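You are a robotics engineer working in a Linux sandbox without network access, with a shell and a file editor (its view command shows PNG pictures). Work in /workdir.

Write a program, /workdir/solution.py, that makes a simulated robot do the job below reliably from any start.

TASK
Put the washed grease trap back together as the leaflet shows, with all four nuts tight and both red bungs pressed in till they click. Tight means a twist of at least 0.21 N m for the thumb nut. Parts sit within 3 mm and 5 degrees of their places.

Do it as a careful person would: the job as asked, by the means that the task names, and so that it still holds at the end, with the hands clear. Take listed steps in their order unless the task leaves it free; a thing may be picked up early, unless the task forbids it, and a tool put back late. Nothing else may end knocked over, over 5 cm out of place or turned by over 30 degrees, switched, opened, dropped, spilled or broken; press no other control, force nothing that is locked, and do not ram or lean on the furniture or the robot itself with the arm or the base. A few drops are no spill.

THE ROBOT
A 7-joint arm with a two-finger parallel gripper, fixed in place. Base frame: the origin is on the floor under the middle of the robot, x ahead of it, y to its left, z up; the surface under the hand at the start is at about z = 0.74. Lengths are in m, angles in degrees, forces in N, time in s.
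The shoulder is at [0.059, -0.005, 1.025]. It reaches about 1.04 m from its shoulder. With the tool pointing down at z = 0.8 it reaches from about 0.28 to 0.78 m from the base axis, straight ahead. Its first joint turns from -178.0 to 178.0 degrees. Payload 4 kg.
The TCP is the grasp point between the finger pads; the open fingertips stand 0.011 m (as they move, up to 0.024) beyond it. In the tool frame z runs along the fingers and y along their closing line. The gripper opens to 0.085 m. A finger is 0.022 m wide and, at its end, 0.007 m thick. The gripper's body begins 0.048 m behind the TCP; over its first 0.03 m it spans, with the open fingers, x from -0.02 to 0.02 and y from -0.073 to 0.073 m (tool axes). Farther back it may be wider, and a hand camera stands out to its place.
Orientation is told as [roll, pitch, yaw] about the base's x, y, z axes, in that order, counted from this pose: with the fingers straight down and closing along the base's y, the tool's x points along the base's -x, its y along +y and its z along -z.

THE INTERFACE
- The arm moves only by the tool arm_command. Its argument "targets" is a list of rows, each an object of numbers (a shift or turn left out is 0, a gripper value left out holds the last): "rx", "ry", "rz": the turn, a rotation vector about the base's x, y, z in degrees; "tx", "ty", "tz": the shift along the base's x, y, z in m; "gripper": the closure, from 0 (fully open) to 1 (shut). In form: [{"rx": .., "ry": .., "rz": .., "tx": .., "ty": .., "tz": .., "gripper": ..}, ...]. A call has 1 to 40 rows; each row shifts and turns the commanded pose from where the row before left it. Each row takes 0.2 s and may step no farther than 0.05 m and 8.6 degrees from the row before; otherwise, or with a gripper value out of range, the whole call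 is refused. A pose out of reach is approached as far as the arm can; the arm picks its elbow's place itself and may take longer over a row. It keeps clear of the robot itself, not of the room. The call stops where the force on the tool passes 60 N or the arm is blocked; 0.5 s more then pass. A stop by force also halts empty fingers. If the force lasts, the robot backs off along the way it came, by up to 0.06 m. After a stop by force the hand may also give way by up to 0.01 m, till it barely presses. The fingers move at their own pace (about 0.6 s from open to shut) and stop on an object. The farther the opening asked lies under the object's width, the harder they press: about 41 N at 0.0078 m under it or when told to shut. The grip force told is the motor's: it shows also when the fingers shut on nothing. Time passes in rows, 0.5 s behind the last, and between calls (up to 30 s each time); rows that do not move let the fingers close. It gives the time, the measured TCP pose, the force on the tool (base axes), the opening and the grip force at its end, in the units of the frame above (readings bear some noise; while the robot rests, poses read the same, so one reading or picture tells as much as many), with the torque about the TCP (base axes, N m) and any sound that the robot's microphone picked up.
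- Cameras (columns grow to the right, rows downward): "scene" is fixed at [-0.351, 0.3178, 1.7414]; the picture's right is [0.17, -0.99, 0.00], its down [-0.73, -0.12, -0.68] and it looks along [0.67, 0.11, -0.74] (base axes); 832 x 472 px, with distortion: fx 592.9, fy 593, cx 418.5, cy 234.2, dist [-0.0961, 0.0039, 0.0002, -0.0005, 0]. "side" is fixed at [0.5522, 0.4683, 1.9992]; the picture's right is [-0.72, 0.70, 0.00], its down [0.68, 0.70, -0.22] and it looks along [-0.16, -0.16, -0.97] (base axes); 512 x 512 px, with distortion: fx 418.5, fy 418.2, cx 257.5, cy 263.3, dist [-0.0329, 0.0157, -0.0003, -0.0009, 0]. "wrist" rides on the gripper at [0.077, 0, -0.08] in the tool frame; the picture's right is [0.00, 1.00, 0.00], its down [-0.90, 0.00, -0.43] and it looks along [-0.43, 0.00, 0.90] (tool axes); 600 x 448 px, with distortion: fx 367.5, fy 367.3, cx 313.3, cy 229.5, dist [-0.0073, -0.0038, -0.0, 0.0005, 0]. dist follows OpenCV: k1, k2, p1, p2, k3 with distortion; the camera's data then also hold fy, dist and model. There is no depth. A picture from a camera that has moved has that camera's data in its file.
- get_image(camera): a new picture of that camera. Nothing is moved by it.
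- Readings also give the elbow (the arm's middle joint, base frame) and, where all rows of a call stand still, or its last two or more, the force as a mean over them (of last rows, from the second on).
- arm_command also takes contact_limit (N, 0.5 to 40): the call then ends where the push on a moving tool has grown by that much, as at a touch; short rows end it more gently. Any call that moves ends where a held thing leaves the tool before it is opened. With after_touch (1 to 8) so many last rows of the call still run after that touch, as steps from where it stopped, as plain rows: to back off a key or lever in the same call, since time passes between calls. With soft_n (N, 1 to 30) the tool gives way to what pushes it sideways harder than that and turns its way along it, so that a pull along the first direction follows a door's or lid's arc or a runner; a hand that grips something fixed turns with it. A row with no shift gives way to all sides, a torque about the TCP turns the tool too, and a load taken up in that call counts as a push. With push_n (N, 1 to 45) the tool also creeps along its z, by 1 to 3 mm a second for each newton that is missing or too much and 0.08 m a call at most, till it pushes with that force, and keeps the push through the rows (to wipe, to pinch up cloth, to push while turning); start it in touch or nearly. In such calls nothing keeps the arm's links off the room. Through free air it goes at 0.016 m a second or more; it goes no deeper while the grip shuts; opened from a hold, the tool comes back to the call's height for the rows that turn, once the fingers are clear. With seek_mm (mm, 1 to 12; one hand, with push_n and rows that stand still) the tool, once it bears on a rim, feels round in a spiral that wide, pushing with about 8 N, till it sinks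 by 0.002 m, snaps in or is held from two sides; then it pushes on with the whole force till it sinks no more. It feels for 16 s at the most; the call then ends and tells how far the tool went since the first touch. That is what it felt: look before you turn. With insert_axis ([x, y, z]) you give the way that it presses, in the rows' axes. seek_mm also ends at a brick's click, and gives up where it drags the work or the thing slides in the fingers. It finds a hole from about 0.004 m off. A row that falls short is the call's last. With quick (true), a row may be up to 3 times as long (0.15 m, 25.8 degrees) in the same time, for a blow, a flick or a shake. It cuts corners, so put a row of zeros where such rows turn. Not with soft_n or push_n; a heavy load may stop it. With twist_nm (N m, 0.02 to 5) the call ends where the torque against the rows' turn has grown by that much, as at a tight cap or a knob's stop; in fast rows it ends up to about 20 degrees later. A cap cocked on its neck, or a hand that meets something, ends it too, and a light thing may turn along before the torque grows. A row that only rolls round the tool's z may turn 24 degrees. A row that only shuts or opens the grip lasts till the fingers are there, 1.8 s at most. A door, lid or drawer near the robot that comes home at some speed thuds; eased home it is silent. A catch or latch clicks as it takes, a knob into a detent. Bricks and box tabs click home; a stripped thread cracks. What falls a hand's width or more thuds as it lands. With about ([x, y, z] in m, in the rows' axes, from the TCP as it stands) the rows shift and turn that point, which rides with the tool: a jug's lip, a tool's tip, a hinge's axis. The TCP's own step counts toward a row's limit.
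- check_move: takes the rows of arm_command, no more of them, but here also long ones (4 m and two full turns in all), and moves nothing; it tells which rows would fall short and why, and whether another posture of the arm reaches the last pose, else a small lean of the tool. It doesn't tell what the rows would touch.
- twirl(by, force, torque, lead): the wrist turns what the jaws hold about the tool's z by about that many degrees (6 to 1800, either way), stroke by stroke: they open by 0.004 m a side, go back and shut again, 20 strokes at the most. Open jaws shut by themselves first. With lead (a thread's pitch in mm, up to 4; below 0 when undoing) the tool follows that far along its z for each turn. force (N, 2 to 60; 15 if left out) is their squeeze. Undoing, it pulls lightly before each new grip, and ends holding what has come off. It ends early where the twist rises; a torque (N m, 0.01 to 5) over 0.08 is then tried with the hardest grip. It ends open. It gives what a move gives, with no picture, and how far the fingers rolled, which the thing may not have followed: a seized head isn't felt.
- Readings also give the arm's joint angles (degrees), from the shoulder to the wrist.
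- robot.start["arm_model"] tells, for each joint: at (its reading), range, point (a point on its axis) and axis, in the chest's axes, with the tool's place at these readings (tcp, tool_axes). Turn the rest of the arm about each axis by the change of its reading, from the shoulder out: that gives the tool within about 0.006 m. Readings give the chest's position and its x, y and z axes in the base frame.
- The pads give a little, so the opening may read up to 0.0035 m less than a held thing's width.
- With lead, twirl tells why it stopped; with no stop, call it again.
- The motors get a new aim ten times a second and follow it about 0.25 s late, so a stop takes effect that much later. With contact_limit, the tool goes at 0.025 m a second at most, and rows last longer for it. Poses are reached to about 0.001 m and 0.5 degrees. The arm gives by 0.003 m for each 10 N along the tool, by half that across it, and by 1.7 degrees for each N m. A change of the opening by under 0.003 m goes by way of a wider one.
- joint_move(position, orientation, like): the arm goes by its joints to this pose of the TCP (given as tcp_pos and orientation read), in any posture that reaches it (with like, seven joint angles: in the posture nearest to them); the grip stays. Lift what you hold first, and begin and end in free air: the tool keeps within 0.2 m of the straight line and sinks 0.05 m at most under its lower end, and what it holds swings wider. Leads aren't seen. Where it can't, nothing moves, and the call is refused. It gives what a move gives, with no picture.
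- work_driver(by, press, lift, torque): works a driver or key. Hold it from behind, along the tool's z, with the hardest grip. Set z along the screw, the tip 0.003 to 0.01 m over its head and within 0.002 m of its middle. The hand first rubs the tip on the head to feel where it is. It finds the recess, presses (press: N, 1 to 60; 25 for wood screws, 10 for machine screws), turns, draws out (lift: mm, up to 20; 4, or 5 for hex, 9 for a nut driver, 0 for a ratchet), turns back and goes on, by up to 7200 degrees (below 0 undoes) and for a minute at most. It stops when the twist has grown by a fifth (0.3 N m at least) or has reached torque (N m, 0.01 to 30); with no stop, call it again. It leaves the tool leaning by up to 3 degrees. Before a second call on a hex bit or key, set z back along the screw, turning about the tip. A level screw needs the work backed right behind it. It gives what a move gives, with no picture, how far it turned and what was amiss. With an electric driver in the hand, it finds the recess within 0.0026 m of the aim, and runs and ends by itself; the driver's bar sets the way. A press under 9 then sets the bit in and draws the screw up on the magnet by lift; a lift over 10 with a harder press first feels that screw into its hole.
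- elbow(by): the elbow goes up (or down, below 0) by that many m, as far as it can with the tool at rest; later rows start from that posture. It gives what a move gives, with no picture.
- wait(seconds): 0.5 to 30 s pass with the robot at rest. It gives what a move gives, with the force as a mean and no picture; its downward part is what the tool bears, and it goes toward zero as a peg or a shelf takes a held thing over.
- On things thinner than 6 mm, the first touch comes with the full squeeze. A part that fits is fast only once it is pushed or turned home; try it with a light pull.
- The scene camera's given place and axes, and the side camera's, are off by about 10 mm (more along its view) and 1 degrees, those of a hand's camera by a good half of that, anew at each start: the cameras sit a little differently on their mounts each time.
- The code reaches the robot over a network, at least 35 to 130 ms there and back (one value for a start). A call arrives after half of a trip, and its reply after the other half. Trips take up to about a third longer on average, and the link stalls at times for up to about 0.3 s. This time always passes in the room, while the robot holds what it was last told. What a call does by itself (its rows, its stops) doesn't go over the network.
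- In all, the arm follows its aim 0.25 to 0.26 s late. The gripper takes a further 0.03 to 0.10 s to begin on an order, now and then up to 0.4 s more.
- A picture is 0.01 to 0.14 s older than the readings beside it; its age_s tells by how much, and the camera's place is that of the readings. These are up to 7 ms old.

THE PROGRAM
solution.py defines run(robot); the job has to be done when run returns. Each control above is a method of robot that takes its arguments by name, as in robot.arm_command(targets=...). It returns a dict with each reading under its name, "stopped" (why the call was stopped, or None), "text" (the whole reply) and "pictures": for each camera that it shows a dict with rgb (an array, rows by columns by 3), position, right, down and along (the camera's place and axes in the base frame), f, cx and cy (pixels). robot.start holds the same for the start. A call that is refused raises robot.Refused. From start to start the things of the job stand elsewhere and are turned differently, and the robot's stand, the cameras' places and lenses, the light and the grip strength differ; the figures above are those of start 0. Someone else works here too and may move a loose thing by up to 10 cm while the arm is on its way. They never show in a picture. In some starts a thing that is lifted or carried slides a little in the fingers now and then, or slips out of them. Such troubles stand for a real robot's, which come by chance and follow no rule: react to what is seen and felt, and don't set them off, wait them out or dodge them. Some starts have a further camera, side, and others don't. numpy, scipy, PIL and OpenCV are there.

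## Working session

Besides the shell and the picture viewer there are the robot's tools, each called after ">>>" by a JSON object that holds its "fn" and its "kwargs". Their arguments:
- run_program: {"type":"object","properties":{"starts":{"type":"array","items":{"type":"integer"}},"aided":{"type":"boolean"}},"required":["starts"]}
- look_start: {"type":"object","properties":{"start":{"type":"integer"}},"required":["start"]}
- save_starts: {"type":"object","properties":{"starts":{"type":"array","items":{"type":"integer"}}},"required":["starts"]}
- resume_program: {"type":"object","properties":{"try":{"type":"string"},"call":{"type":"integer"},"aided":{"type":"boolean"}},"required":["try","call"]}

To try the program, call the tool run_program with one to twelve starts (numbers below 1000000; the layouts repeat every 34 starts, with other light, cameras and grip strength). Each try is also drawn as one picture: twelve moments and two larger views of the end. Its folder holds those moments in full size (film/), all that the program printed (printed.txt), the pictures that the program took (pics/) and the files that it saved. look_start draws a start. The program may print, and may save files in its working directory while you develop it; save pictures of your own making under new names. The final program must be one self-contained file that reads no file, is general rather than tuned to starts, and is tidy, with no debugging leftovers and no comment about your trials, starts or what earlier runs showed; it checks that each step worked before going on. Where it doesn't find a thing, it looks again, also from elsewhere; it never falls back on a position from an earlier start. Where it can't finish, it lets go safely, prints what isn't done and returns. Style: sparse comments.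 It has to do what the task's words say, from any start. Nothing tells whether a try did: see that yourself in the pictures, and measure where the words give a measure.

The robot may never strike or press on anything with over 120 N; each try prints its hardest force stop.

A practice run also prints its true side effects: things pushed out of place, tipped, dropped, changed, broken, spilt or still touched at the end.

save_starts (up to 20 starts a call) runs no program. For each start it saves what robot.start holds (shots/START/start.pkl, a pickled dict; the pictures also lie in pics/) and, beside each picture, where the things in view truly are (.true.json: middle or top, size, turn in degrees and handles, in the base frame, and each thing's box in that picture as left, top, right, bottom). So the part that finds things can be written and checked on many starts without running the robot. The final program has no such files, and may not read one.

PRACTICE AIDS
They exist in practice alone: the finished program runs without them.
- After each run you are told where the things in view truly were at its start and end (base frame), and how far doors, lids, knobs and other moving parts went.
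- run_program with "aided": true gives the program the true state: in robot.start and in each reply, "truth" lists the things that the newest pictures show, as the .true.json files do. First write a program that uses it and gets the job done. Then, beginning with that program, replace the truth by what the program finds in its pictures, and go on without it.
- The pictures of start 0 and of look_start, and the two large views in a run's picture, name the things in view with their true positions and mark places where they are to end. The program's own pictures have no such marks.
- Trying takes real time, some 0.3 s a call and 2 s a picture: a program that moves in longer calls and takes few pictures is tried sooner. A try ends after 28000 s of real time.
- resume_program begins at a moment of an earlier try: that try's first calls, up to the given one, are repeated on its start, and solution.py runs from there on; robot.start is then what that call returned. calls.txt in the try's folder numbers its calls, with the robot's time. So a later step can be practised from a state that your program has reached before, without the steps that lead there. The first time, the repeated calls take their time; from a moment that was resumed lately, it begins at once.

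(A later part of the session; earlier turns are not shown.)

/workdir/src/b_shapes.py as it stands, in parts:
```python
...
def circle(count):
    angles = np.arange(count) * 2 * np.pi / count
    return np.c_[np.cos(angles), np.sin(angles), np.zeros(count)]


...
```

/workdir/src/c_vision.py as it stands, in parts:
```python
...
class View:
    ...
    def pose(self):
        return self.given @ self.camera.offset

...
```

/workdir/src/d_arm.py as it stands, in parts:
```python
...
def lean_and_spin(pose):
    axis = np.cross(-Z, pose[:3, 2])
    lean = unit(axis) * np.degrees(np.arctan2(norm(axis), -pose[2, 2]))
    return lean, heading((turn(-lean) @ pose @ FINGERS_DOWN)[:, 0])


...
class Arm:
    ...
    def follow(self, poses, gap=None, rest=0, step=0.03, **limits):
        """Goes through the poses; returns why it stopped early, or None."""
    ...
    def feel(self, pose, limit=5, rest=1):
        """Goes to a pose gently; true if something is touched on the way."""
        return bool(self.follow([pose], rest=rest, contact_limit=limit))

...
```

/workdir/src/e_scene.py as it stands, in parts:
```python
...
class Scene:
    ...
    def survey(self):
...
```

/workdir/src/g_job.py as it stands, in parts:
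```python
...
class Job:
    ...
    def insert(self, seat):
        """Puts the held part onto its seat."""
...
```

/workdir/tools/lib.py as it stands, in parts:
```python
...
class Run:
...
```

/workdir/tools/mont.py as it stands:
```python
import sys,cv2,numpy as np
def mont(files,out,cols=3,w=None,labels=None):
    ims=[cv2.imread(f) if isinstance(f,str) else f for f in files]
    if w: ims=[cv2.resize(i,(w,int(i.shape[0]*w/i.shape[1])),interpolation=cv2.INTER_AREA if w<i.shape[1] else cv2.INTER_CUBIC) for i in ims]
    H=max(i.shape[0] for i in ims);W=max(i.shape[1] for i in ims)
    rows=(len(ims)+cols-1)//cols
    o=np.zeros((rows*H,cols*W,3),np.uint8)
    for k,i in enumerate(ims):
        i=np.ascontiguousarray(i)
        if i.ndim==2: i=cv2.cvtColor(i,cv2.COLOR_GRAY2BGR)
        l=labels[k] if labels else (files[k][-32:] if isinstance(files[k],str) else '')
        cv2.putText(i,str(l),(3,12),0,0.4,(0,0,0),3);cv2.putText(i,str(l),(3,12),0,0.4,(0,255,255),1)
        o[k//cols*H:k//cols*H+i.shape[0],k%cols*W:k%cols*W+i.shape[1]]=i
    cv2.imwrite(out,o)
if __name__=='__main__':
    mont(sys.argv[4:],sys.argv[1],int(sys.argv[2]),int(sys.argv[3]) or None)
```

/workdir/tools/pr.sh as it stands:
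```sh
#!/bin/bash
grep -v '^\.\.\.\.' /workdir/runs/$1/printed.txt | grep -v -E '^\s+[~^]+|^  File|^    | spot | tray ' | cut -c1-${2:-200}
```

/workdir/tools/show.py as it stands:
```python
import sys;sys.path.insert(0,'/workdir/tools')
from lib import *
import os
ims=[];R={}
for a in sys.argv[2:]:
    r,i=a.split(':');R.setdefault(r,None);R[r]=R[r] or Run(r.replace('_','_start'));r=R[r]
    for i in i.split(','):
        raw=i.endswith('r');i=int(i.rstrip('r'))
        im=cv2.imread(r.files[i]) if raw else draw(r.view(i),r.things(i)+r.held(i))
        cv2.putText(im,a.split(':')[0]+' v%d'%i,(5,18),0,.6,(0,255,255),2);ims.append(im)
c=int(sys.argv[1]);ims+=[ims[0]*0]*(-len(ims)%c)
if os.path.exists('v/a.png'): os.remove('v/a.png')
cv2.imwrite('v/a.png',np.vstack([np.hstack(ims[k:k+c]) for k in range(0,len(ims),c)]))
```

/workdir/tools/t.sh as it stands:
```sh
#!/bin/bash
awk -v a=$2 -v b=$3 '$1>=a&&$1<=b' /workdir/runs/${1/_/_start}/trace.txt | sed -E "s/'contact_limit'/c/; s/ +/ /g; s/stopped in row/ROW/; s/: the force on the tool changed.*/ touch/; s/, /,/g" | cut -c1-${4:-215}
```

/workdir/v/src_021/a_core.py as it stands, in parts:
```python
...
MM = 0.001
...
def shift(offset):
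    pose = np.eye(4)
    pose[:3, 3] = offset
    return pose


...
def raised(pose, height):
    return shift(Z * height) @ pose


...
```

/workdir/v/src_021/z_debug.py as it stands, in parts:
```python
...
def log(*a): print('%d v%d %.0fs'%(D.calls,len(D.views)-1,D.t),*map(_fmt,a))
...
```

```bash
cd /workdir; grep -h "pressed" runs/02[01]_start*/printed.txt | cut -d' ' -f4- | cut -c9-50 | paste - - - -; for s in 70 81; do echo "#### $s"; grep -E "spot nut|tray|gone|find again|chosen.*45.5|DRAG|via" runs/024_start$s/printed.txt | cut -c1-120 | head -40; done
```

```text
heard: snap [0.662 0.216 -2.71]	heard: snap [0.109 0.392 -2.65]	heard: snap [0.080 -0.301 -2.38]	heard: snap [0.493 0.082 -2.28]
heard: snap [0.014 0.207 -2.32]	heard: snap [0.128 0.044 -2.62]	heard: snap [0.139 0.413 -2.2]	heard: snap [0.638 0.719 -2.3]
heard: snap [0.109 -0.135 -2.31]	heard: snap [0.238 -0.409 -2.21]	heard: snap [0.46 -0.033 -1.94]	heard: snap [0.666 0.533 -1.74]
 [1.66 2.11 0.726]	heard: snap [-1.04 -0.391 -2.67]	heard: snap [0.282 0.885 -2.32]	heard: snap [-0.451 0.407 -1.95]
heard: snap [0.141 -0.118 -2.32]	heard: snap [-1.19 -0.068 -2.11]	heard: snap [0.008 1.09 -2.41]	heard: snap [1.81 0.801 -1.88]
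heard: snap [-0.534 0.254 -2.28]	heard: snap [0.049 0.447 -2.42]	heard: snap [0.108 0.57 -2.62]	heard: snap [-0.386 -0.186 -2.01]
heard: snap [0.469 -0.143 -1.81]	heard: snap [-0.555 -0.129 -2.33]	heard: snap [-0.457 -0.907 -2.03]	heard: snap [-0.727 0.506 -2.79]
heard: snap [0.115 -0.041 -2.69]	heard: snap [-0.407 0.641 -2.54]	heard: snap [-0.276 -0.211 -2.54]	heard: snap [-0.035 0.34 -2.35]
heard: snap [0.079 -0.413 -1.75]	heard: snap [-0.639 -0.508 -1.86]	heard: snap [0.212 0.448 -2.26]	heard: snap [-0.105 0.193 -2.55]
heard: snap [-0.000 0.059 -2.25]			
#### 70
24 v10 45s spot nut [0.31 0.226 0.747] 0.000 0.819 <far>
24 v10 45s spot nut [0.331 0.415 0.752] 0.000 0.749 <err -0.3 0.7 1.0 t0>
24 v10 45s spot nut [0.41 0.335 0.752] 0.000 0.735 <err 0.2 0.1 0.6 t0>
24 v10 45s spot nut [0.297 0.361 0.752] 0.000 0.706 <err -0.1 0.6 1.1 t0>
24 v10 45s tray 0 [0.615 0.165 0.738] 0.743
24 v10 45s tray 1 [0.152 0.683 0.741] 0.773
24 v10 45s tray 2 [0.322 0.363 0.739] 0.699
243 v68 397s tray moved [-1.12 0.695 0.000] 0.676
269 v76 435s tray moved [-0.307 0.4 0.000] 0.615
269 v76 435s tray moved [0.56 1.46 0.000] 0.688
308 v88 494s tray moved [1.89 0.602 0.000] 0.627
324 v93 515s chosen 18.2 tilt -24 [-4.56 3.82 27.8] 45.5 [0.297 0.361 0.752] 0.000
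326 v94 522s tray moved [-1.33 -0.152 0.000] 0.824
427 v102 737s chosen 7.82 tilt 8 [2.38 -0.000 26.7] 45.5 [0.31 0.226 0.747] 0.000
429 v103 745s tray moved [0.962 0.99 0.000] 0.643
439 v106 756s find again nut
443 v108 762s tray moved [-0.474 -0.003 0.000] 0.705
443 v108 762s spot nut [0.328 0.204 0.747] 0.000 0.28 <far>
445 v109 771s tray moved [2.45 2.38 0.000] 0.802
445 v109 771s spot nut [0.328 0.204 0.748] 180 0.227 <far>
447 v110 780s spot nut [0.328 0.202 0.751] 29.3 0.198 <far>
449 v111 807s tray moved [-1.94 2.02 0.000] 0.713
449 v111 807s spot nut [0.328 0.204 0.749] 0.000 0.242 <far>
451 v112 835s spot nut [0.328 0.203 0.751] 21.1 0.241 <far>
451 v112 835s spot nut [0.327 0.204 0.749] 0.000 0.199 <far>
453 v113 871s spot nut [0.327 0.204 0.749] 0.000 0.199 <far>
455 v114 900s spot nut [0.327 0.204 0.749] 0.000 0.199 <far>
457 v115 930s spot nut [0.327 0.204 0.749] 0.000 0.199 <far>
459 v116 960s spot nut [0.327 0.204 0.749] 0.000 0.199 <far>
461 v117 989s spot nut [0.327 0.204 0.749] 0.000 0.199 <far>
463 v118 1019s spot nut [0.327 0.204 0.749] 0.000 0.199 <far>
466 v119 1055s spot nut [0.327 0.204 0.749] 0.000 0.199 <far>
468 v120 1091s spot nut [0.326 0.454 0.868] 0.000 0.000 <far>
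471 v121 1124s spot nut [0.328 0.204 0.75] 0.000 0.197 <far>
473 v122 1156s spot nut [0.328 0.204 0.75] 0.000 0.197 <far>
475 v123 1189s spot nut [0.328 0.204 0.75] 0.000 0.197 <far>
477 v124 1222s spot nut [0.328 0.204 0.75] 0.000 0.197 <far>
479 v125 1255s spot nut [0.328 0.204 0.75] 0.000 0.197 <far>
482 v126 1294s chosen 11.5 tilt 8 [-2.35 0.414 26.7] 45.5 [0.331 0.415 0.752] 0.000
484 v127 1306s tray moved [-2.71 -2.39 0.000] 0.725
#### 81
27 v10 50s spot nut [0.383 0.126 0.749] 0.000 0.821 <err -0.1 0.4 1.6 t0>
27 v10 50s spot nut [0.471 0.207 0.752] 0.000 0.789 <far>
27 v10 50s spot nut [0.288 0.393 0.752] 0.000 0.763 <err 0.9 -0.0 1.2 t0>
27 v10 50s spot nut [0.331 0.358 0.752] 0.000 0.746 <err 1.0 0.4 1.3 t0>
27 v10 50s tray 0 [0.65 0.13 0.74] 0.774
27 v10 50s tray 1 [0.311 0.247 0.736] 0.455
27 v10 50s tray 2 [0.231 0.694 0.739] 0.812
269 v72 422s tray moved [0.466 0.464 0.000] 0.564
272 v73 426s find again collar
302 v84 474s tray moved [0.258 -0.26 0.000] 0.581
334 v92 521s tray moved [0.284 0.286 0.000] 0.634
363 v100 562s chosen 11.1 tilt 0 [0.000 0.000 28.6] 45.5 [0.383 0.127 0.749] 0.000
365 v101 576s tray moved [1.13 1.48 0.000] 0.565
369 v102 582s find again nut
374 v104 588s tray moved [1.76 2.02 0.000] 0.803
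374 v104 588s spot nut [0.383 0.127 0.751] 180 0.528 <err -0.2 0.9 3.9 t0>
376 v105 597s spot nut [0.383 0.127 0.752] 180 0.518 <err -0.2 0.7 5.2 t0>
378 v106 606s spot nut [0.383 0.127 0.752] 180 0.463 <err -0.2 0.6 5.2 t0>
381 v107 633s spot nut [0.383 0.127 0.752] 180 0.472 <err -0.1 0.6 5.4 t0>
383 v108 660s spot nut [0.383 0.127 0.753] 180 0.45 <err -0.2 0.6 5.5 t0>
383 v108 660s spot nut [0.383 0.127 0.753] 180 0.445 <err -0.2 0.6 5.5 t0>
385 v109 695s spot nut [0.383 0.127 0.753] 180 0.445 <err -0.2 0.6 5.5 t0>
387 v110 727s spot nut [0.383 0.127 0.753] 180 0.445 <err -0.2 0.6 5.5 t0>
389 v111 755s spot nut [0.383 0.127 0.753] 180 0.445 <err -0.2 0.6 5.5 t0>
391 v112 787s spot nut [0.383 0.127 0.753] 180 0.445 <err -0.2 0.6 5.5 t0>
393 v113 816s spot nut [0.383 0.127 0.753] 180 0.445 <err -0.2 0.6 5.5 t0>
395 v114 848s spot nut [0.383 0.127 0.753] 180 0.445 <err -0.2 0.6 5.5 t0>
397 v115 878s spot nut [0.383 0.127 0.753] 180 0.445 <err -0.2 0.6 5.5 t0>
399 v116 909s spot nut [0.383 0.127 0.753] 180 0.445 <err -0.2 0.6 5.5 t0>
401 v117 940s spot nut [0.383 0.127 0.753] 180 0.445 <err -0.2 0.6 5.5 t0>
403 v118 974s spot nut [0.383 0.127 0.753] 180 0.452 <err -0.1 0.6 5.5 t0>
405 v119 1005s spot nut [0.383 0.127 0.753] 180 0.452 <err -0.1 0.6 5.5 t0>
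407 v120 1039s spot nut [0.383 0.127 0.753] 180 0.452 <err -0.1 0.6 5.5 t0>
409 v121 1071s spot nut [0.383 0.127 0.753] 180 0.452 <err -0.1 0.6 5.5 t0>
412 v122 1109s chosen 11.2 tilt 0 [-0.000 -0.000 25.4] 45.5 [0.288 0.393 0.752] 0.000
415 v123 1127s tray moved [-0.357 -0.418 0.000] 0.696
491 v130 1318s tray moved [0.293 -0.294 0.000] 0.628
491 v130 1318s tray moved [-0.967 1.7 0.000] 0.668
614 v137 1550s chosen 16.2 tilt 8 [-5.3 0.935 26.7] 45.5 [0.331 0.359 0.752] 0.000
616 v138 1562s tray moved [0.168 -1.65 0.000] 0.656
```

```bash
cd /workdir; grep -E "spot bell" runs/024_start72/printed.txt | cut -c1-120 | head -14; tools/t.sh 024_72 86 92; python3 - <<'E'
import sys;sys.path.insert(0,'/workdir/tools')
from lib import *
R=Run('024_start72');last=None
for c,t,p,o,g,T in R.L['hist']:
    for x in T:
        if 'bell' in x['name'] and x['centre']!=last: last=x['centre'];print(c,t,p,x['centre'],x['tilt'],x['foot_top_z'])
E
python3 tools/show.py 3 024_72:27,28,29,30,31,32
```

```text
24 v10 46s spot bell [0.47 0.054 0.777] 0.000 0.688 <err -0.2 0.4 -0.1 t0>
97 v29 177s spot bell [0.41 0.15 0.779] 180 0.263 <err 17.1 -2.1 7.6 t132>
100 v30 202s spot bell [0.407 0.152 0.776] 0.000 0.235 <err 14.5 -0.2 5.0 t132>
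103 v31 229s spot bell [0.39 0.158 0.773] 123 0.367 <err -3.4 6.3 2.2 t132>
105 v32 261s spot bell [0.393 0.151 0.774] 131 0.471 <err 0.2 -0.9 2.7 t132>
107 v33 293s spot bell [0.389 0.157 0.772] 124 0.386 <err -3.7 5.5 1.4 t132>
107 v33 293s spot bell [0.208 0.397 0.772] 94.5 0.191 <far>
109 v34 330s spot bell [0.424 0.142 0.778] 180 0.176 <err 30.7 -9.8 6.7 t132>
111 v35 367s spot bell [0.424 0.142 0.778] 180 0.176 <err 30.7 -9.8 6.7 t132>
113 v36 403s spot bell [0.43 0.244 0.773] 180 0.197 <far>
115 v37 438s spot bell [0.48 0.396 0.78] 180 0.312 <far>
117 v38 476s spot bell [0.48 0.396 0.78] 180 0.312 <far>
119 v39 512s spot bell [0.424 0.142 0.778] 180 0.176 <err 30.7 -9.8 6.7 t132>
121 v40 546s spot bell [0.424 0.142 0.778] 180 0.176 <err 30.7 -9.8 6.7 t132>
86 163.0 n3 {c: 4} p[0.469,0.0533,0.8158] miss[ 0.1 0.3 -0.2] [-0.2 -0.1 0.2] F[-0.08 -0.02 -0.25] T[0.02,0.0,0.01] g33.3/0 j[ 10 30 7 119 -18 26 47] 
87 164.2 n1 p[0.469,0.0534,0.8158] miss[ 0. 0.2 -0.1] [-0.2 -0.1 0.2] F[ 0.2 -0.02 -0.09] T[0.01,0.01,0.03] g16.1/15 j[ 10 30 7 119 -18 26 47] 
89 165.4 n1 {c: 9} p[0.4696,0.0527,0.8292] miss[ 0.6 -0.5 1.3] [-0.2 -0.1 0.2] F[-0.8 -0.9 2. ] T[0.05,0.03,0.02] g15.5/16 j[ 10 28 8 118 -17 28 46] 
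90 166.6 n3 p[0.47,0.0528,0.8675] miss[ 1. -0.4 -0.4] [-0.1 -0.1 0.2] F[ 1.3 -0.4 -1.1] T[0.02,0.0,-0.04] g15.5/16 j[ 12 24 10 116 -14 35 44] 
91 168.7 n37 p[0.471,0.0528,0.9874] miss[-2.000e-01 -5.234e+02 4.660e+01] [ -0.1 -0.3 -16.7] F[ 0.7 -0.7 -0.7] T[0.01,0.02,0.05] g7.3/0 j[ 14 13 12 104 -8 57 37] heard: thud ROW 7: the held thing left the tool; the 
92 169.7 n1 p[0.4707,0.0529,0.9863] miss[-0.3 0.1 -1.1] [-0.1 0.1 0. ] F[0.14 0.16 0. ] T[0.0,-0.02,0.03] g20.7/0 j[ 14 13 12 104 -8 57 37] 
1 1.4 [0.4272, 0.3327, 1.1494] [0.47, 0.054, 0.777] 0 [0.744, 0.81]
89 165.4 [0.4696, 0.0527, 0.8292] [0.471, 0.054, 0.777] 0 [0.744, 0.81]
90 166.6 [0.47, 0.0528, 0.8675] [0.471, 0.054, 0.815] 0 [0.782, 0.848]
91 168.7 [0.471, 0.0528, 0.9874] [0.393, 0.152, 0.771] 132 [0.719, 0.822]
```

View /workdir/v/a.png

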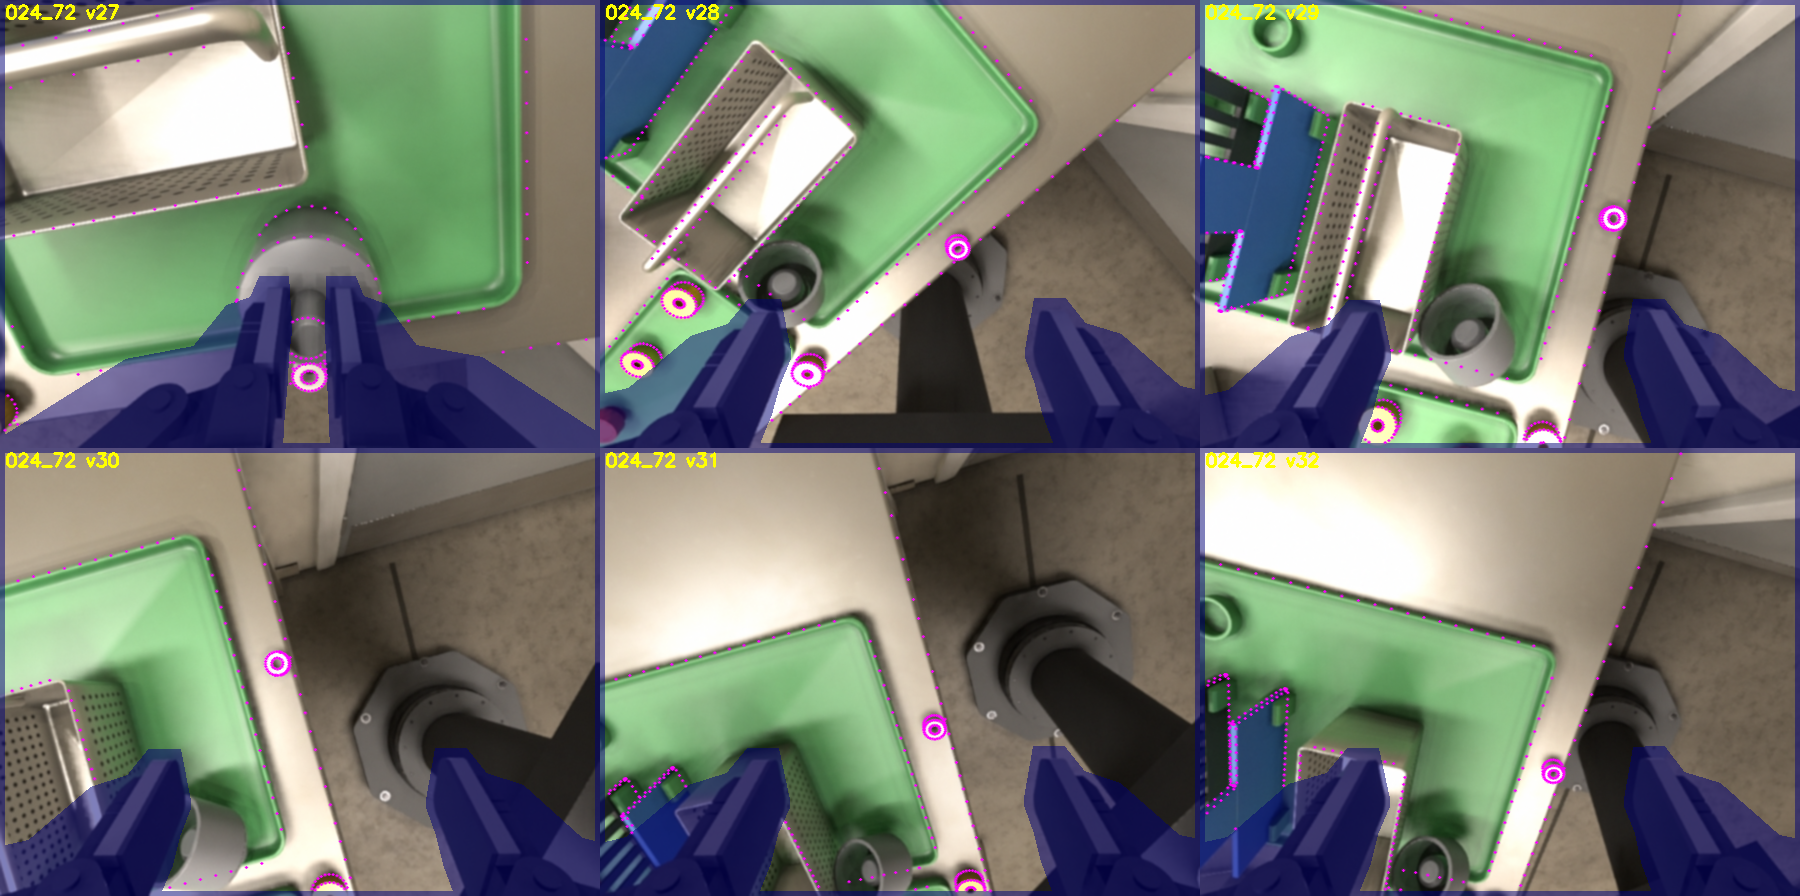

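```bash
cd /workdir; tools/pr.sh 024_start70 150 | awk '$1>=427&&$1<=443'; tools/t.sh 024_70 430 439;  tools/pr.sh 024_start81 150 | awk '$1>=363&&$1<=372'; tools/t.sh 024_81 364 369; python3 tools/show.py 3 024_70:103,106,108 024_81:101,102,104
```

```text
427 v102 737s track [-0.017 -0.375] 2.07 0.627 0.437
427 v102 737s CHECK nut [-0.484 -0.6 -0.24] 0.000 0.711 <err -0.6 -0.2 0.4 t0>
427 v102 737s ===== nut
427 v102 737s chosen 7.82 tilt 8 [2.38 -0.000 26.7] 45.5 [0.31 0.226 0.747] 0.000
429 v103 745s refine nut [0.103 -0.122 0.264] 0.000 0.748 <far>
431 v104 747s refine nut [-0.016 -0.046 0.000] 0.000 0.674 <far>
433 v105 750s refine nut [-0.137 -0.139 0.000] 0.000 0.606 <far>
435 v106 751s grip 28.1 38.3 34 <far>
437 v106 753s NOTE fault it slipped out of the fingers <far>
439 v106 756s find again nut
430 747.3 n4 {c: 4} p[0.3128,0.2274,0.7967] miss[ 0.6 0.3 -0.1] [0.1 0.2 0.4] F[-0.26 0.22 0. ] T[0.03,-0.02,-0.03] g45.1/0 j[ 42 33 1 118 0 37 4] 
432 749.6 n3 {c: 4} p[0.3122,0.2273,0.7669] miss[0. 0.2 0.1] [0.1 0.2 0.4] F[ 0.07 -0.36 -0.15] T[0.02,-0.03,-0.03] g45.1/0 j[ 42 37 1 119 0 32 4] 
434 750.9 n1 p[0.3122,0.2274,0.7669] miss[0. 0.2 0. ] [ 0.1 0.2 -0. ] F[0.01 0. 0.16] T[-0.01,-0.02,-0.03] g28.1/38 j[ 42 37 1 119 0 32 3] 
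436 752.1 n1 {c: 9} p[0.3118,0.2268,0.7794] miss[-0.4 -0.4 0.5] [ 0.1 0.2 -0. ] F[ 0. -0.8 -0.9] T[0.0,-0.01,0.02] g28.1/38 j[ 42 35 1 118 0 34 3] 
437 753.3 n3 p[0.3118,0.2277,0.8195] miss[-0.4 0.5 0.6] [ 0.1 0.1 -0. ] F[-0.2 0.5 -0.2] T[0.0,0.0,0.03] g18.4/0 j[ 42 30 0 117 0 41 3] 
438 754.3 n1 p[0.3121,0.2277,0.8194] miss[-0.1 0.5 0.5] [ 0.1 0.1 -0. ] F[-0.05 0.06 0.09] T[0.0,0.02,0.02] g32.4/0 j[ 42 30 0 117 0 41 3] 
439 756.1 n6 p[0.3124,0.2273,0.8895] miss[0.2 0.2 0.6] [ 0.1 0.1 -0. ] F[-0.29 -0.03 0.66] T[0.02,-0.04,-0.02] g32.4/0 j[ 42 22 0 112 0 54 3] 
363 v100 562s CHECK collar [-0.893 0.562 0.038] 0.000 0.54 <err -0.1 0.3 1.0 t0>
363 v100 562s ===== nut
363 v100 562s chosen 11.1 tilt 0 [0.000 0.000 28.6] 45.5 [0.383 0.127 0.749] 0.000
365 v101 576s refine nut [-0.601 -0.053 0.000] 0.000 0.533 <err -0.6 0.7 1.6 t0>
367 v102 579s refine nut [-0.014 -0.125 0.000] 0.000 0.561 <err -0.6 0.6 1.6 t0>
369 v102 582s find again nut
364 576.4 n27 p[0.3822,0.128,0.8293] miss[-0.8 1.2 -0.4] [-0. 0.3 0.1] F[ 0.1 0.16 -0.79] T[0.0,0.01,0.01] g45.2/0 j[ 53 30 43 124 -33 39 -32] 
366 578.7 n3 {c: 4} p[0.3811,0.1264,0.7997] miss[-1.3 -0.3 -0. ] [-0. 0.3 0.1] F[ 0.33 -0.06 -0.25] T[-0.02,-0.02,0.0] g45.2/0 j[ 49 34 38 125 -38 34 -27] 
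368 580.7 n4 {c: 4} p[0.3819,0.1265,0.7758] miss[-0.5 -0.1 6.1] [-0. 0.1 0.1] F[ 0.6 -0.3 0.7] T[-0.01,-0.02,0.02] g45.2/0 j[ 46 37 35 126 -44 30 -23] ROW 3 touch
369 582.5 n6 p[0.3816,0.1268,0.8453] miss[-0.7 0.2 -0.5] [-0. 0.1 0.1] F[-0.11 -0.06 0.59] T[-0.01,0.05,-0.03] g45.2/0 j[ 55 28 46 123 -31 41 -34] 
```

View /workdir/v/a.png

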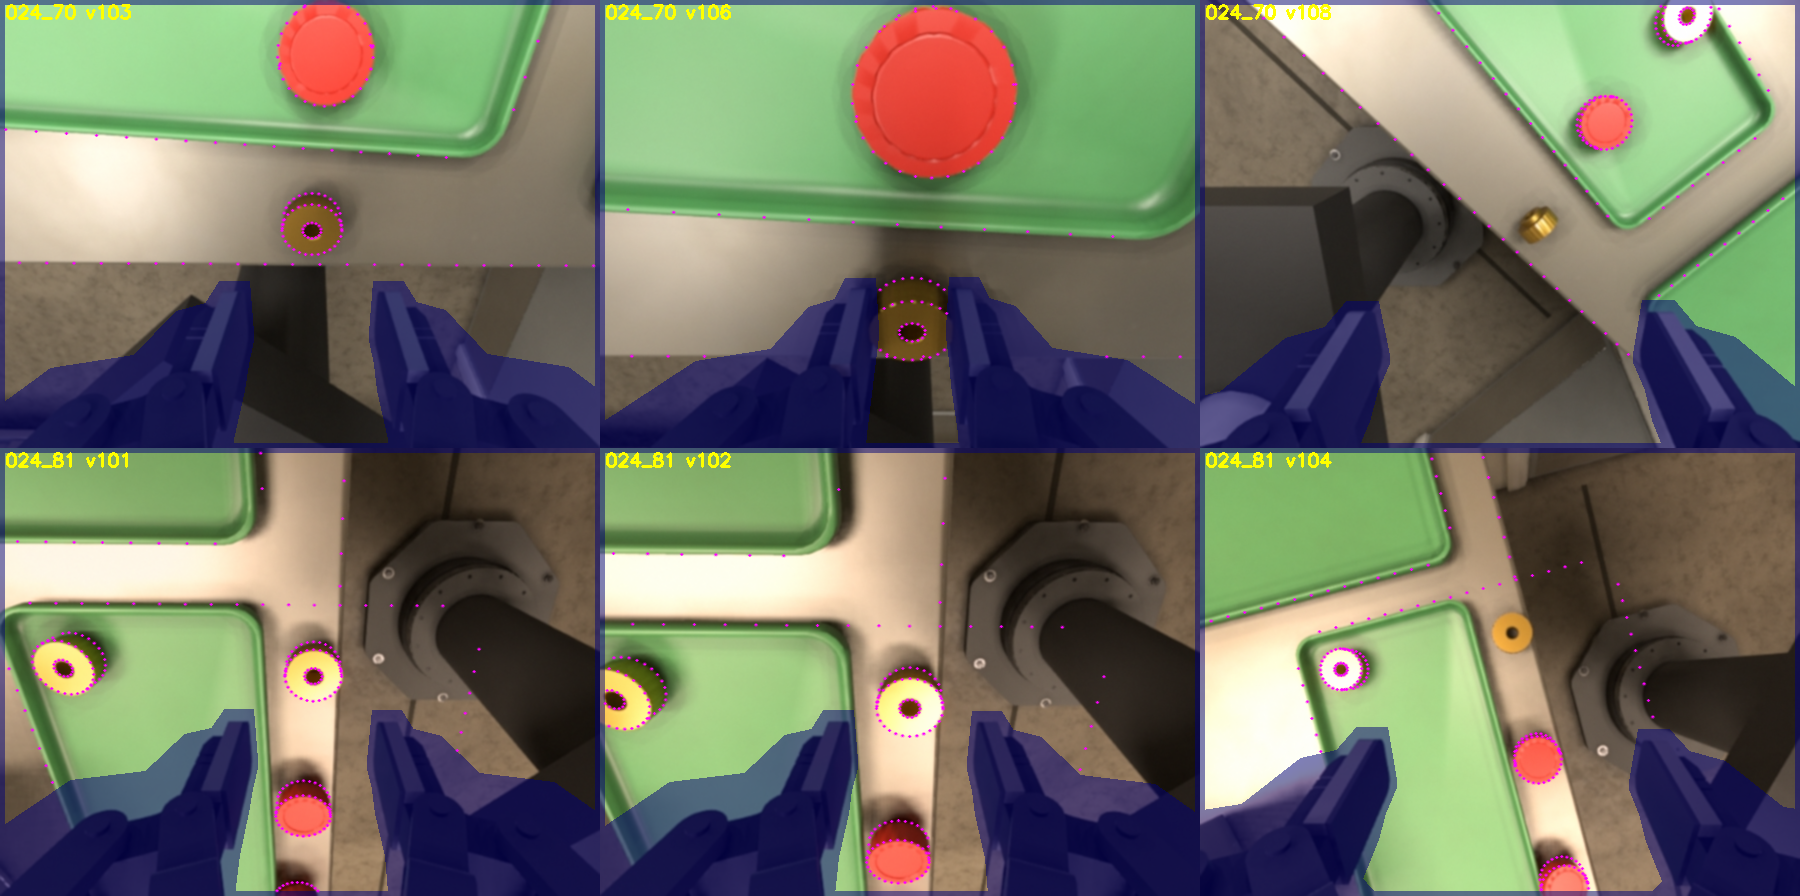

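```bash
cd /workdir; for d in runs/01[5-7]_* runs/02[014]_*; do awk -v d=$d '/=====/{p=$5" "$6; n++} /slipped|SLIPPED|left the tool/{print d, n, p, substr($0,1,90)}' $d/printed.txt; done; ls -d runs/01[5-7]_* runs/02[014]_* | wc -l; cat tools/slides.py; python3 tools/slides.py $(ls -d runs/02[014]_* | xargs -n1 basename) 2>&1 | cut -c1-160 | head -90
```

```text
runs/016_start22 5 blue baffle 162 v38 278s !!  stopped in row 1: the held thing left the tool; the commanded pose is now
runs/016_start22 5 blue baffle <run_path>.Failed: the arm was stopped (stopped in row 1: the held thing left the tool; th
runs/017_start0 15 nut  508 v127 1010s SLIPPED [0.27 0.173 0.79] <far>
runs/017_start13 8 lid  193 v56 318s SLIPPED [0.31 0.653 0.807] <err 0.7 -0.1 51.3 t0>
runs/017_start18 16 nut  1165 v115 1845s !!  stopped in row 4: the held thing left the tool; the commanded pose is 
runs/017_start18 16 nut  1165 v115 1845s SLIPPED [0.638 0.553 0.888] <err 6.5 -1.5 11.4 t38>
runs/020_start7 3 bell  103 v27 181s !!  stopped in row 7: the held thing left the tool; the commanded pose is now
runs/020_start7 3 bell  103 v27 181s NOTE fault it slipped out of the fingers <far>
runs/020_start7 6 black baffle 210 v53 363s NOTE fault it slipped out of the fingers <err 0.9 -0.9 13.6 t1>
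runs/020_start7 7 basket  255 v67 422s !!  stopped in row 7: the held thing left the tool; the commanded pose is now
runs/020_start7 7 basket  255 v67 422s NOTE fault it slipped out of the fingers <far>
runs/020_start9 9 collar  784 v268 1670s NOTE fault it slipped out of the fingers <far>
runs/021_start33 12 collar  295 v83 477s !!  stopped in row 3: the held thing left the tool; the commanded pose is now
runs/021_start33 12 collar  295 v83 477s NOTE fault it slipped out of the fingers <err 3.7 3.0 51.4 t0>
runs/021_start33 12 collar  411 v132 1194s !! heard: thud stopped in row 9: the held thing left the tool; the commande
runs/021_start33 12 collar  411 v132 1194s NOTE fault it slipped out of the fingers <far>
runs/024_start70 14 nut  437 v106 753s NOTE fault it slipped out of the fingers <far>
runs/024_start71 4 orange baffle 144 v33 230s NOTE fault it slipped out of the fingers <err 2.6 3.0 52.9 t3>
runs/024_start71 17 bung  700 v130 1336s !! heard: thud stopped in row 20: the held thing left the tool; the command
runs/024_start71 17 bung  700 v130 1336s NOTE fault it slipped out of the fingers <?>
runs/024_start72 3 bell  91 v27 169s !! heard: thud stopped in row 7: the held thing left the tool; the commanded p
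runs/024_start72 3 bell  91 v27 169s NOTE fault it slipped out of the fingers <far>
50
import sys;sys.path.insert(0,'/workdir/tools')
from lib import *
np.set_printoptions(precision=0)
for name in sys.argv[1:]:
    L=pickle.load(open(f'runs/{name}/log.pkl','rb'));last=None
    for c,t,p,o,g,tr in L['hist']:
        if p is None: continue
        m=[v for v in L['views'] if v['call']<=c+1]
        h=m[-1]['held'] if m else None
        if not h or h[0]=='bung' or g>HOLDS[ALL[h[0]]].width+.003: last=None;continue
        T=toolpose(p,o);cc=[x for x in tr if h[0].split()[0] in x['name'].split()]
        if not cc: continue
        cc=min(cc,key=lambda x:norm(np.array(x['centre'])-p));q=apply(inverse(T),cc['centre'])*1000
        if last is not None and 1.9<norm(q-last[0]) and norm(last[0])<100: print(name,c,'%.0f'%t,h[0],'d',q-last[0],'tilt',last[1],cc['tilt'],'tool moved',(np.array(p)-last[2])*1000,'gap %.1f'%(g*1000))
        last=(q,cc['tilt'],p)
020_start12 848 1357 nut d [-35.   1. -21.] tilt 0 0 tool moved [-29. -20. -21.] gap 27.9
020_start16 192 318 basket d [-0. -1.  7.] tilt 0 1 tool moved [116. 357.  74.] gap 5.7
020_start16 303 479 collar d [ 0. -1. -2.] tilt 0 0 tool moved [277. -86. 109.] gap 17.4
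020_start16 336 537 nut d [-2.  0.  0.] tilt 1 0 tool moved [ -0.  35. -23.] gap 27.5
020_start16 603 1197 nut d [-38.  -0. -18.] tilt 0 0 tool moved [-33.  11. -22.] gap 27.5
020_start17 418 723 nut d [-0.  0. 12.] tilt 0 0 tool moved [-1.  0. 12.] gap 27.6
020_start17 419 724 nut d [ 0. -0. 40.] tilt 0 0 tool moved [ 0. -0. 40.] gap 27.6
020_start19 193 326 basket d [ 0. -2. -0.] tilt 0 2 tool moved [  4.   1. -98.] gap 5.7
020_start19 251 410 collar d [ 0.  0. -2.] tilt 0 1 tool moved [114. 383. 108.] gap 17.7
020_start7 36 87 standpipe d [-0.  0.  4.] tilt 0 0 tool moved [-88. 489.  80.] gap 30.6
020_start7 103 181 bell d [ -2.  -8. 185.] tilt 0 0 tool moved [  1.   1. 133.] gap 7.5
020_start7 210 363 black baffle d [-5. -1. 12.] tilt 0 1 tool moved [-0. -1. 13.] gap 0.0
020_start7 255 422 basket d [  1.  -0. 154.] tilt 0 0 tool moved [ -0.   1. 101.] gap 0.1
020_start7 484 865 nut d [-2.  0. 11.] tilt 0 0 tool moved [ 0.  1. 11.] gap 28.0
020_start7 485 866 nut d [-7. -0. 40.] tilt 0 0 tool moved [ 2.  1. 41.] gap 28.0
020_start9 176 301 black baffle d [-0. -3.  0.] tilt 0 3 tool moved [ 0.  0. 40.] gap 4.0
021_start20 572 1251 nut d [ 1. -0. -1.] tilt 0 1 tool moved [-28. -22. -22.] gap 27.2
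021_start21 84 165 bell d [-0.  0.  4.] tilt 0 0 tool moved [ 1.  0. 41.] gap 15.7
021_start21 231 385 collar d [ 0. -0. -3.] tilt 0 0 tool moved [-1. -1. 40.] gap 17.2
021_start25 264 431 collar d [ 1.  0. -3.] tilt 0 1 tool moved [ 28. 293. 106.] gap 16.9
021_start27 111 189 bell d [-1.  0.  8.] tilt 0 0 tool moved [-0. -1. 12.] gap 16.0
021_start27 222 363 lid d [-1. -0.  2.] tilt 0 2 tool moved [ 207. -302.   82.] gap 9.8
021_start30 162 278 black baffle d [-1.  0.  4.] tilt 0 0 tool moved [-128.  204.   74.] gap 4.1
021_start30 229 379 collar d [ 0. -0. -3.] tilt 0 0 tool moved [ 339. -117.  109.] gap 17.6
021_start31 145 245 blue baffle d [-1. -1.  7.] tilt 0 0 tool moved [-136.  292.   73.] gap 4.1
021_start31 192 321 basket d [-1.  4.  4.] tilt 0 4 tool moved [ -9. 441.  73.] gap 5.5
021_start32 118 198 bell d [-1. -0. 10.] tilt 0 0 tool moved [-1.  1. 10.] gap 16.2
021_start32 286 440 collar d [-1.  1. -3.] tilt 0 0 tool moved [ 93. 309. 108.] gap 17.5
021_start33 295 477 collar d [-1. -5. 52.] tilt 4 0 tool moved [ 0.  1. 42.] gap 9.2
021_start33 411 1194 collar d [-30. -29. 142.] tilt 13 3 tool moved [ 53.  19. 102.] gap 9.5
021_start9 119 213 orange baffle d [-2. -0. 12.] tilt 2 2 tool moved [ 0.  0. 12.] gap 3.7
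021_start9 121 220 orange baffle d [-2.  0.  5.] tilt 1 1 tool moved [-207.  117.   74.] gap 3.7
021_start9 219 370 lid d [-1. -1.  4.] tilt 1 3 tool moved [ 165. -333.   83.] gap 9.9
021_start9 224 376 lid d [-0. -0. -2.] tilt 1 4 tool moved [ -0.   1. -14.] gap 9.9
024_start68 315 566 nut d [-2.  1. -0.] tilt 1 0 tool moved [ 0.  0. -3.] gap 27.8
024_start68 478 942 nut d [ 1. -0. 13.] tilt 0 0 tool moved [ 1.  0. 13.] gap 27.8
024_start68 480 944 nut d [ 5.  0. 40.] tilt 0 0 tool moved [-0.  0. 40.] gap 27.8
024_start68 481 948 nut d [ 79.  34. -31.] tilt 0 0 tool moved [298.  38. 109.] gap 27.8
024_start70 121 216 orange baffle d [-1.  0.  7.] tilt 2 0 tool moved [-232.  249.   74.] gap 4.0
024_start70 229 375 lid d [1. 0. 4.] tilt 1 1 tool moved [ 321. -261.   82.] gap 9.4
024_start71 35 80 standpipe d [0. 1. 3.] tilt 0 0 tool moved [-0.  1. 12.] gap 31.5
024_start71 144 230 orange baffle d [ 0.  3. 52.] tilt 1 3 tool moved [ 1.  0. 40.] gap 0.0
024_start71 174 270 orange baffle d [-3. -0. -1.] tilt 1 0 tool moved [ -1.  -1. -21.] gap 4.0
024_start72 89 165 bell d [-1. -0. 13.] tilt 0 0 tool moved [ 1. -1. 13.] gap 15.5
024_start72 91 169 bell d [ -31. -127.  160.] tilt 0 132 tool moved [  1.   0. 120.] gap 7.3
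024_start78 84 172 bell d [0. 0. 2.] tilt 0 0 tool moved [-217.  352.   76.] gap 15.4
024_start81 135 229 orange baffle d [-3.  1.  5.] tilt 1 2 tool moved [-188.  281.   72.] gap 4.1
024_start81 169 274 blue baffle d [-1. -0.  4.] tilt 0 0 tool moved [-143.  316.   72.] gap 4.3
024_start86 603 1077 nut d [ 2. -1. 12.] tilt 0 0 tool moved [-1. -2. 12.] gap 28.1
024_start86 604 1078 nut d [137. -62. -85.] tilt 0 0 tool moved [ 1.  3. 39.] gap 28.1
024_start86 607 1086 nut d [-34.   2. -20.] tilt 0 0 tool moved [-23.  25. -20.] gap 28.1
024_start90 336 535 nut d [-2.  0. -1.] tilt 1 3 tool moved [ -9.  34. -21.] gap 27.1
024_start90 730 1306 nut d [-35.  -1. -17.] tilt 0 0 tool moved [-19.  26. -23.] gap 27.6
024_start94 141 253 blue baffle d [-1. -1.  7.] tilt 0 0 tool moved [121. 274.  74.] gap 3.8
024_start94 191 331 basket d [ 1. -1.  4.] tilt 0 4 tool moved [270. 346.  72.] gap 5.8
024_start94 271 458 collar d [ 1. -1. -2.] tilt 0 3 tool moved [452. -87. 111.] gap 17.3
024_start94 352 582 nut d [-2. -0. -1.] tilt 0 1 tool moved [ 1.  1. -1.] gap 27.4
```

```bash
cd /workdir; cat tools/res.py tools/build.py tools/ed.py; ls tools v | head -120 | paste - - - - - - - -
```

```text
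# usage: res.py [exp.py] RUN:CALL[:COUNT] ...   builds a debug solution that resumes at these snapshots
import sys,pickle,base64;sys.path.insert(0,'/workdir/tools')
import build
S=[];exp=''
for a in sys.argv[1:]:
    if a.endswith('.py'): exp+=open(a).read();continue
    r,c,*n=a.split(':');L=pickle.load(open('/workdir/runs/%s/log.pkl'%r.replace('_','_start'),'rb'))
    st=min(L['snaps'],key=lambda s:abs(s['call']-int(c)));st['count']=int(n[0]) if n else 99;st['name']=r;S.append(st);print(r,'call',st['call'],'left',st['left'])
open('/workdir/solution.py','w').write(build.text(True).replace('RESUME=None','RESUME=%r'%base64.b64encode(pickle.dumps(S)).decode())+'\n'+exp)
import glob,sys
def text(debug=False):
    t=''.join(open(f).read() for f in sorted(glob.glob('/workdir/src/[a-y]_*.py')))
    if debug: return t+'\n\n'+open('/workdir/src/z_debug.py').read()
    return ''.join(l for l in t.splitlines(True) if '#DBG' not in l).rstrip()+'\n'
if __name__=='__main__':
    open(sys.argv[2] if len(sys.argv)>2 else '/workdir/solution.py','w').write(text(len(sys.argv)>1 and sys.argv[1]=='debug'))
def edit(name,*pairs):
    import glob
    p=glob.glob(f'/workdir/src/{name}*')[0];t=open(p).read()
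    for a,b in zip(pairs[::2],pairs[1::2]):
        if isinstance(a,tuple):
            assert t.count(a[0])==1,(name,a[0],t.count(a[0]));i=t.index(a[0]);j=t.index(a[1],i+len(a[0])) if a[1] else len(t);t=t[:i]+b+t[j:]
        else:
            assert t.count(a)==1,(name,a,t.count(a));t=t.replace(a,b)
    open(p,'w').write(t)
tools:	base0.py	base1.py	build.py	ed.py	ev.sh	lib.py	lint.py
meas.py	mont.py	moved.py	offplan.py	offsurvey.py	op.sh	plan.py	pr.sh
reach.py	res.py	show.py	slides.py	t.sh	tab.py	world.py	zoom.py
	v:	a.png	b.png	bas.png	bel.png	bench.pkl	bun.png
c.png	cal.pkl	col.png	d.png	he1.npy	lid.png	nut.png	pip.png
s.png	s0.png	s11.png	s13.png	s18.png	s2.png	s22.png	s24.png
s26.png	s29.png	s4.png	s5.png	s8.png	sa.png	sb.png	src_017
src_020	src_021	w0.pkl	w1.pkl	w10.pkl	w11.pkl	w12.pkl	w13.pkl
w14.pkl	w15.pkl	w16.pkl	w17.pkl	w18.pkl	w19.pkl	w2.pkl	w20.pkl
w21.pkl	w22.pkl	w23.pkl	w24.pkl	w25.pkl	w26.pkl	w27.pkl	w28.pkl
w29.pkl	w3.pkl	w30.pkl	w31.pkl	w32.pkl	w33.pkl	w4.pkl	w5.pkl
w6.pkl	w7.pkl	w8.pkl	w9.pkl	worlds.pkl			
```

```bash
cd /workdir; cp -r src v/src_024; cat > /tmp/e_bung.py <<'E'
def _exp(job):
    job.scene.survey();arm=job.arm
    arm.aim=arm.pose;arm.asked_gap=0.0
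    top=raised(arm.pose,0.907-arm.pose[2,3])
    print('lean',lean_and_spin(top))
    for d in ((0,0),(8,0),(-8,0),(0,8),(0,-8)):
        p=shift((d[0]*MM,d[1]*MM,0))@top
        arm.follow([raised(p,.008)],rest=2);arm.feel(raised(p,-.006),2)
        log('probe',d,(arm.pose[:3,3]-top[:3,3])/MM,arm.force,arm.heard)
        arm.follow([raised(arm.aim,.006)])
    arm.follow([raised(top,.004)],rest=2)
    for k in range(0,18,2):
        arm.follow([raised(top,-k*MM)],rest=3)
        log('step',k,(arm.pose[:3,3]-top[:3,3])/MM,arm.force,arm.reading['torque'],arm.heard)
        if arm.heard: break
    if not arm.heard:
        arm.follow([raised(top,-.011)],rest=2)
        for d in circle(6)*3*MM:
            arm.follow([shift(d)@raised(top,-.011)],rest=2)
            log('wig',d/MM,(arm.pose[:3,3]-top[:3,3])/MM,arm.force,arm.heard)
            if arm.heard: break
    arm.follow([raised(top,.05)])
Job.assemble=_exp
E
python3 tools/res.py /tmp/e_bung.py 024_90:797 024_78:713
```

```text
024_90 call 797 left 2
024_78 call 713 left 2
```

>>> {"fn": "resume_program", "kwargs": {"try": "024_start90", "call": 824, "aided": true}}

```text
start 90: the program ran to its end; ended at 1557 s after 36 calls; force stops 0; side effects: none; picture: runs/025_start90/film.png
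truly, at the start (base frame, m): grease trap tank middle [0.479, 0.536, 0.808], turned -123.0 degrees; strainer basket middle [0.528, 0.154, 0.794], turned -74.0 degrees; slotted black baffle middle [0.65, 0.251, 0.795], turned 45.0 degrees; blue weir baffle middle [0.617, 0.218, 0.795], turned 45.0 degrees; orange outlet baffle middle [0.684, 0.285, 0.795], turned 45.0 degrees; enzyme cartridge middle [0.734, 0.045, 0.784], turned 152.0 degrees; white standpipe middle [0.621, 0.056, 0.777], turned -34.0 degrees; grey trap bell middle [0.621, -0.058, 0.773], turned 80.0 degrees; grease trap lid middle [0.124, 0.703, 0.776], turned 110.0 degrees; nylon collar middle [0.337, 0.32, 0.748], turned 61.0 degrees; nylon collar middle [0.413, 0.246, 0.748], turned 105.0 degrees; nylon collar middle [0.297, 0.284, 0.748], turned 103.0 degrees; nylon collar middle [0.449, 0.307, 0.744], turned 54.0 degrees; thumb nut middle [0.506, 0.297, 0.747], turned 152.0 degrees; thumb nut middle [0.517, 0.355, 0.747], turned 35.0 degrees; thumb nut middle [0.378, 0.293, 0.751], turned -45.0 degrees
truly, at the end (base frame, m): grease trap tank middle [0.479, 0.536, 0.808], turned -123.0 degrees; strainer basket middle [0.527, 0.612, 0.797], turned -123.0 degrees; slotted black baffle middle [0.503, 0.576, 0.798], turned 57.0 degrees; blue weir baffle middle [0.478, 0.533, 0.798], turned 57.0 degrees; orange outlet baffle middle [0.453, 0.494, 0.798], turned 57.0 degrees; enzyme cartridge middle [0.491, 0.555, 0.791], turned -166.0 degrees; white standpipe middle [0.43, 0.461, 0.78], turned 17.0 degrees; grey trap bell middle [0.431, 0.461, 0.812], turned 132.0 degrees; grease trap lid middle [0.478, 0.537, 0.878], turned 57.0 degrees; nylon collar middle [0.603, 0.627, 0.864], turned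 116.0 degrees; nylon collar middle [0.51, 0.687, 0.864], turned -123.0 degrees; nylon collar middle [0.356, 0.445, 0.864], turned 106.0 degrees; nylon collar middle [0.449, 0.386, 0.864], turned 56.0 degrees; thumb nut middle [0.51, 0.686, 0.876], turned -25.0 degrees; thumb nut middle [0.603, 0.627, 0.876], turned -160.0 degrees; thumb nut middle [0.448, 0.386, 0.876], turned -115.0 degrees
....................................................................................................................................................................................................................................................................................................................................................................................................................................................................................................................................................................................................................................................................................................................................................................................................................................................................................................................................................................................................................................................................................................................................................................................................................................................................................................................................................................................................................................................................................................................................................................................................................................................................................................................................................................................................................................................................................................................................................................................................................................................................................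....................................................................................................................................................................................................................................................................................................................................................................................................................................................................
749 v0 1557s END left 0 real 48.7 cpu 1.38
```

```bash
cd /workdir; ls runs | tail -2; tools/pr.sh 025*
```

```text
024_start94
025_start90
lean (array([ 18.45346403, -15.34532741,   0.        ]), np.float64(-129.52125566131892))
717 v0 1519s probe [0 0] [0.000 -0.100 0.5] [0.5 -1 0.000] 
720 v0 1523s probe [8 0] [9 0.000 -0.7] [-0.1 -0.4 1.3] 
723 v0 1526s probe [-8 0] [-5.7 -0.7 1.5] [0.4 -0.8 0.6] 
726 v0 1529s probe [0 8] [0.5 8.1 -0.8] [-0.2 -0.2 0.7] 
729 v0 1532s probe [0 -8] [0.2 -8.1 1.9] [0.4 0.8 1.6] 
732 v0 1535s step 0 [0.2 0.8 1] [-0.15 0.11 -0.080] [-0.020 0.010 -0.010] 
733 v0 1536s step 2 [0.000 0.5 0.5] [0.36 1.63 2.53] [0.000 0.000 0.030] 
734 v0 1538s step 4 [0.000 0.4 0.5] [0.48 1.26 4.3] [0.1 0.020 -0.030] 
735 v0 1539s step 6 [0.100 0.4 0.100] [-1.58 -1.42 10.3] [0.000 0.040 0.000] 
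736 v0 1541s step 8 [0.3 0.5 0.000] [-2.18 -2.28 13.2] [-0.050 0.030 0.020] 
737 v0 1542s step 10 [0.3 0.5 0.000] [-2.92 -2.71 15.4] [-0.070 0.060 0.030] 
738 v0 1543s step 12 [0.3 0.5 0.000] [-3.31 -3.3 15.8] [-0.060 0.080 0.000] 
739 v0 1545s step 14 [0.3 0.4 0.000] [-3.9 -2.49 17.9] [-0.090 0.090 -0.020] 
740 v0 1546s step 16 [0.3 0.4 -0.100] [-4.49 -3.73 19.8] [-0.1 0.15 0.000] 
742 v0 1548s wig [3 0.000 0.000] [1 1 0.000] [-5.52 -3.41 15.7] 
743 v0 1549s wig [1.5 2.6 0.000] [1.7 1.6 -0.100] [-3.85 -4.52 15.5] 
744 v0 1551s wig [-1.5 2.6 0.000] [1.6 1.6 -0.100] [0.59 -2.43 14.3] 
745 v0 1552s wig [-3 0.000 0.000] [1.3 1.4 -0.100] [2.72 0.62 13.6] 
746 v0 1553s wig [-1.5 -2.6 0.000] [1.2 1.2 -0.2] [2.35 3.67 14.1] 
747 v0 1554s wig [1.5 -2.6 0.000] [1.4 1.2 -0.2] [-1.17 1.7 14.9] 
The grease trap is back together.
749 v0 1557s END left 0 real 48.7 cpu 1.38
```

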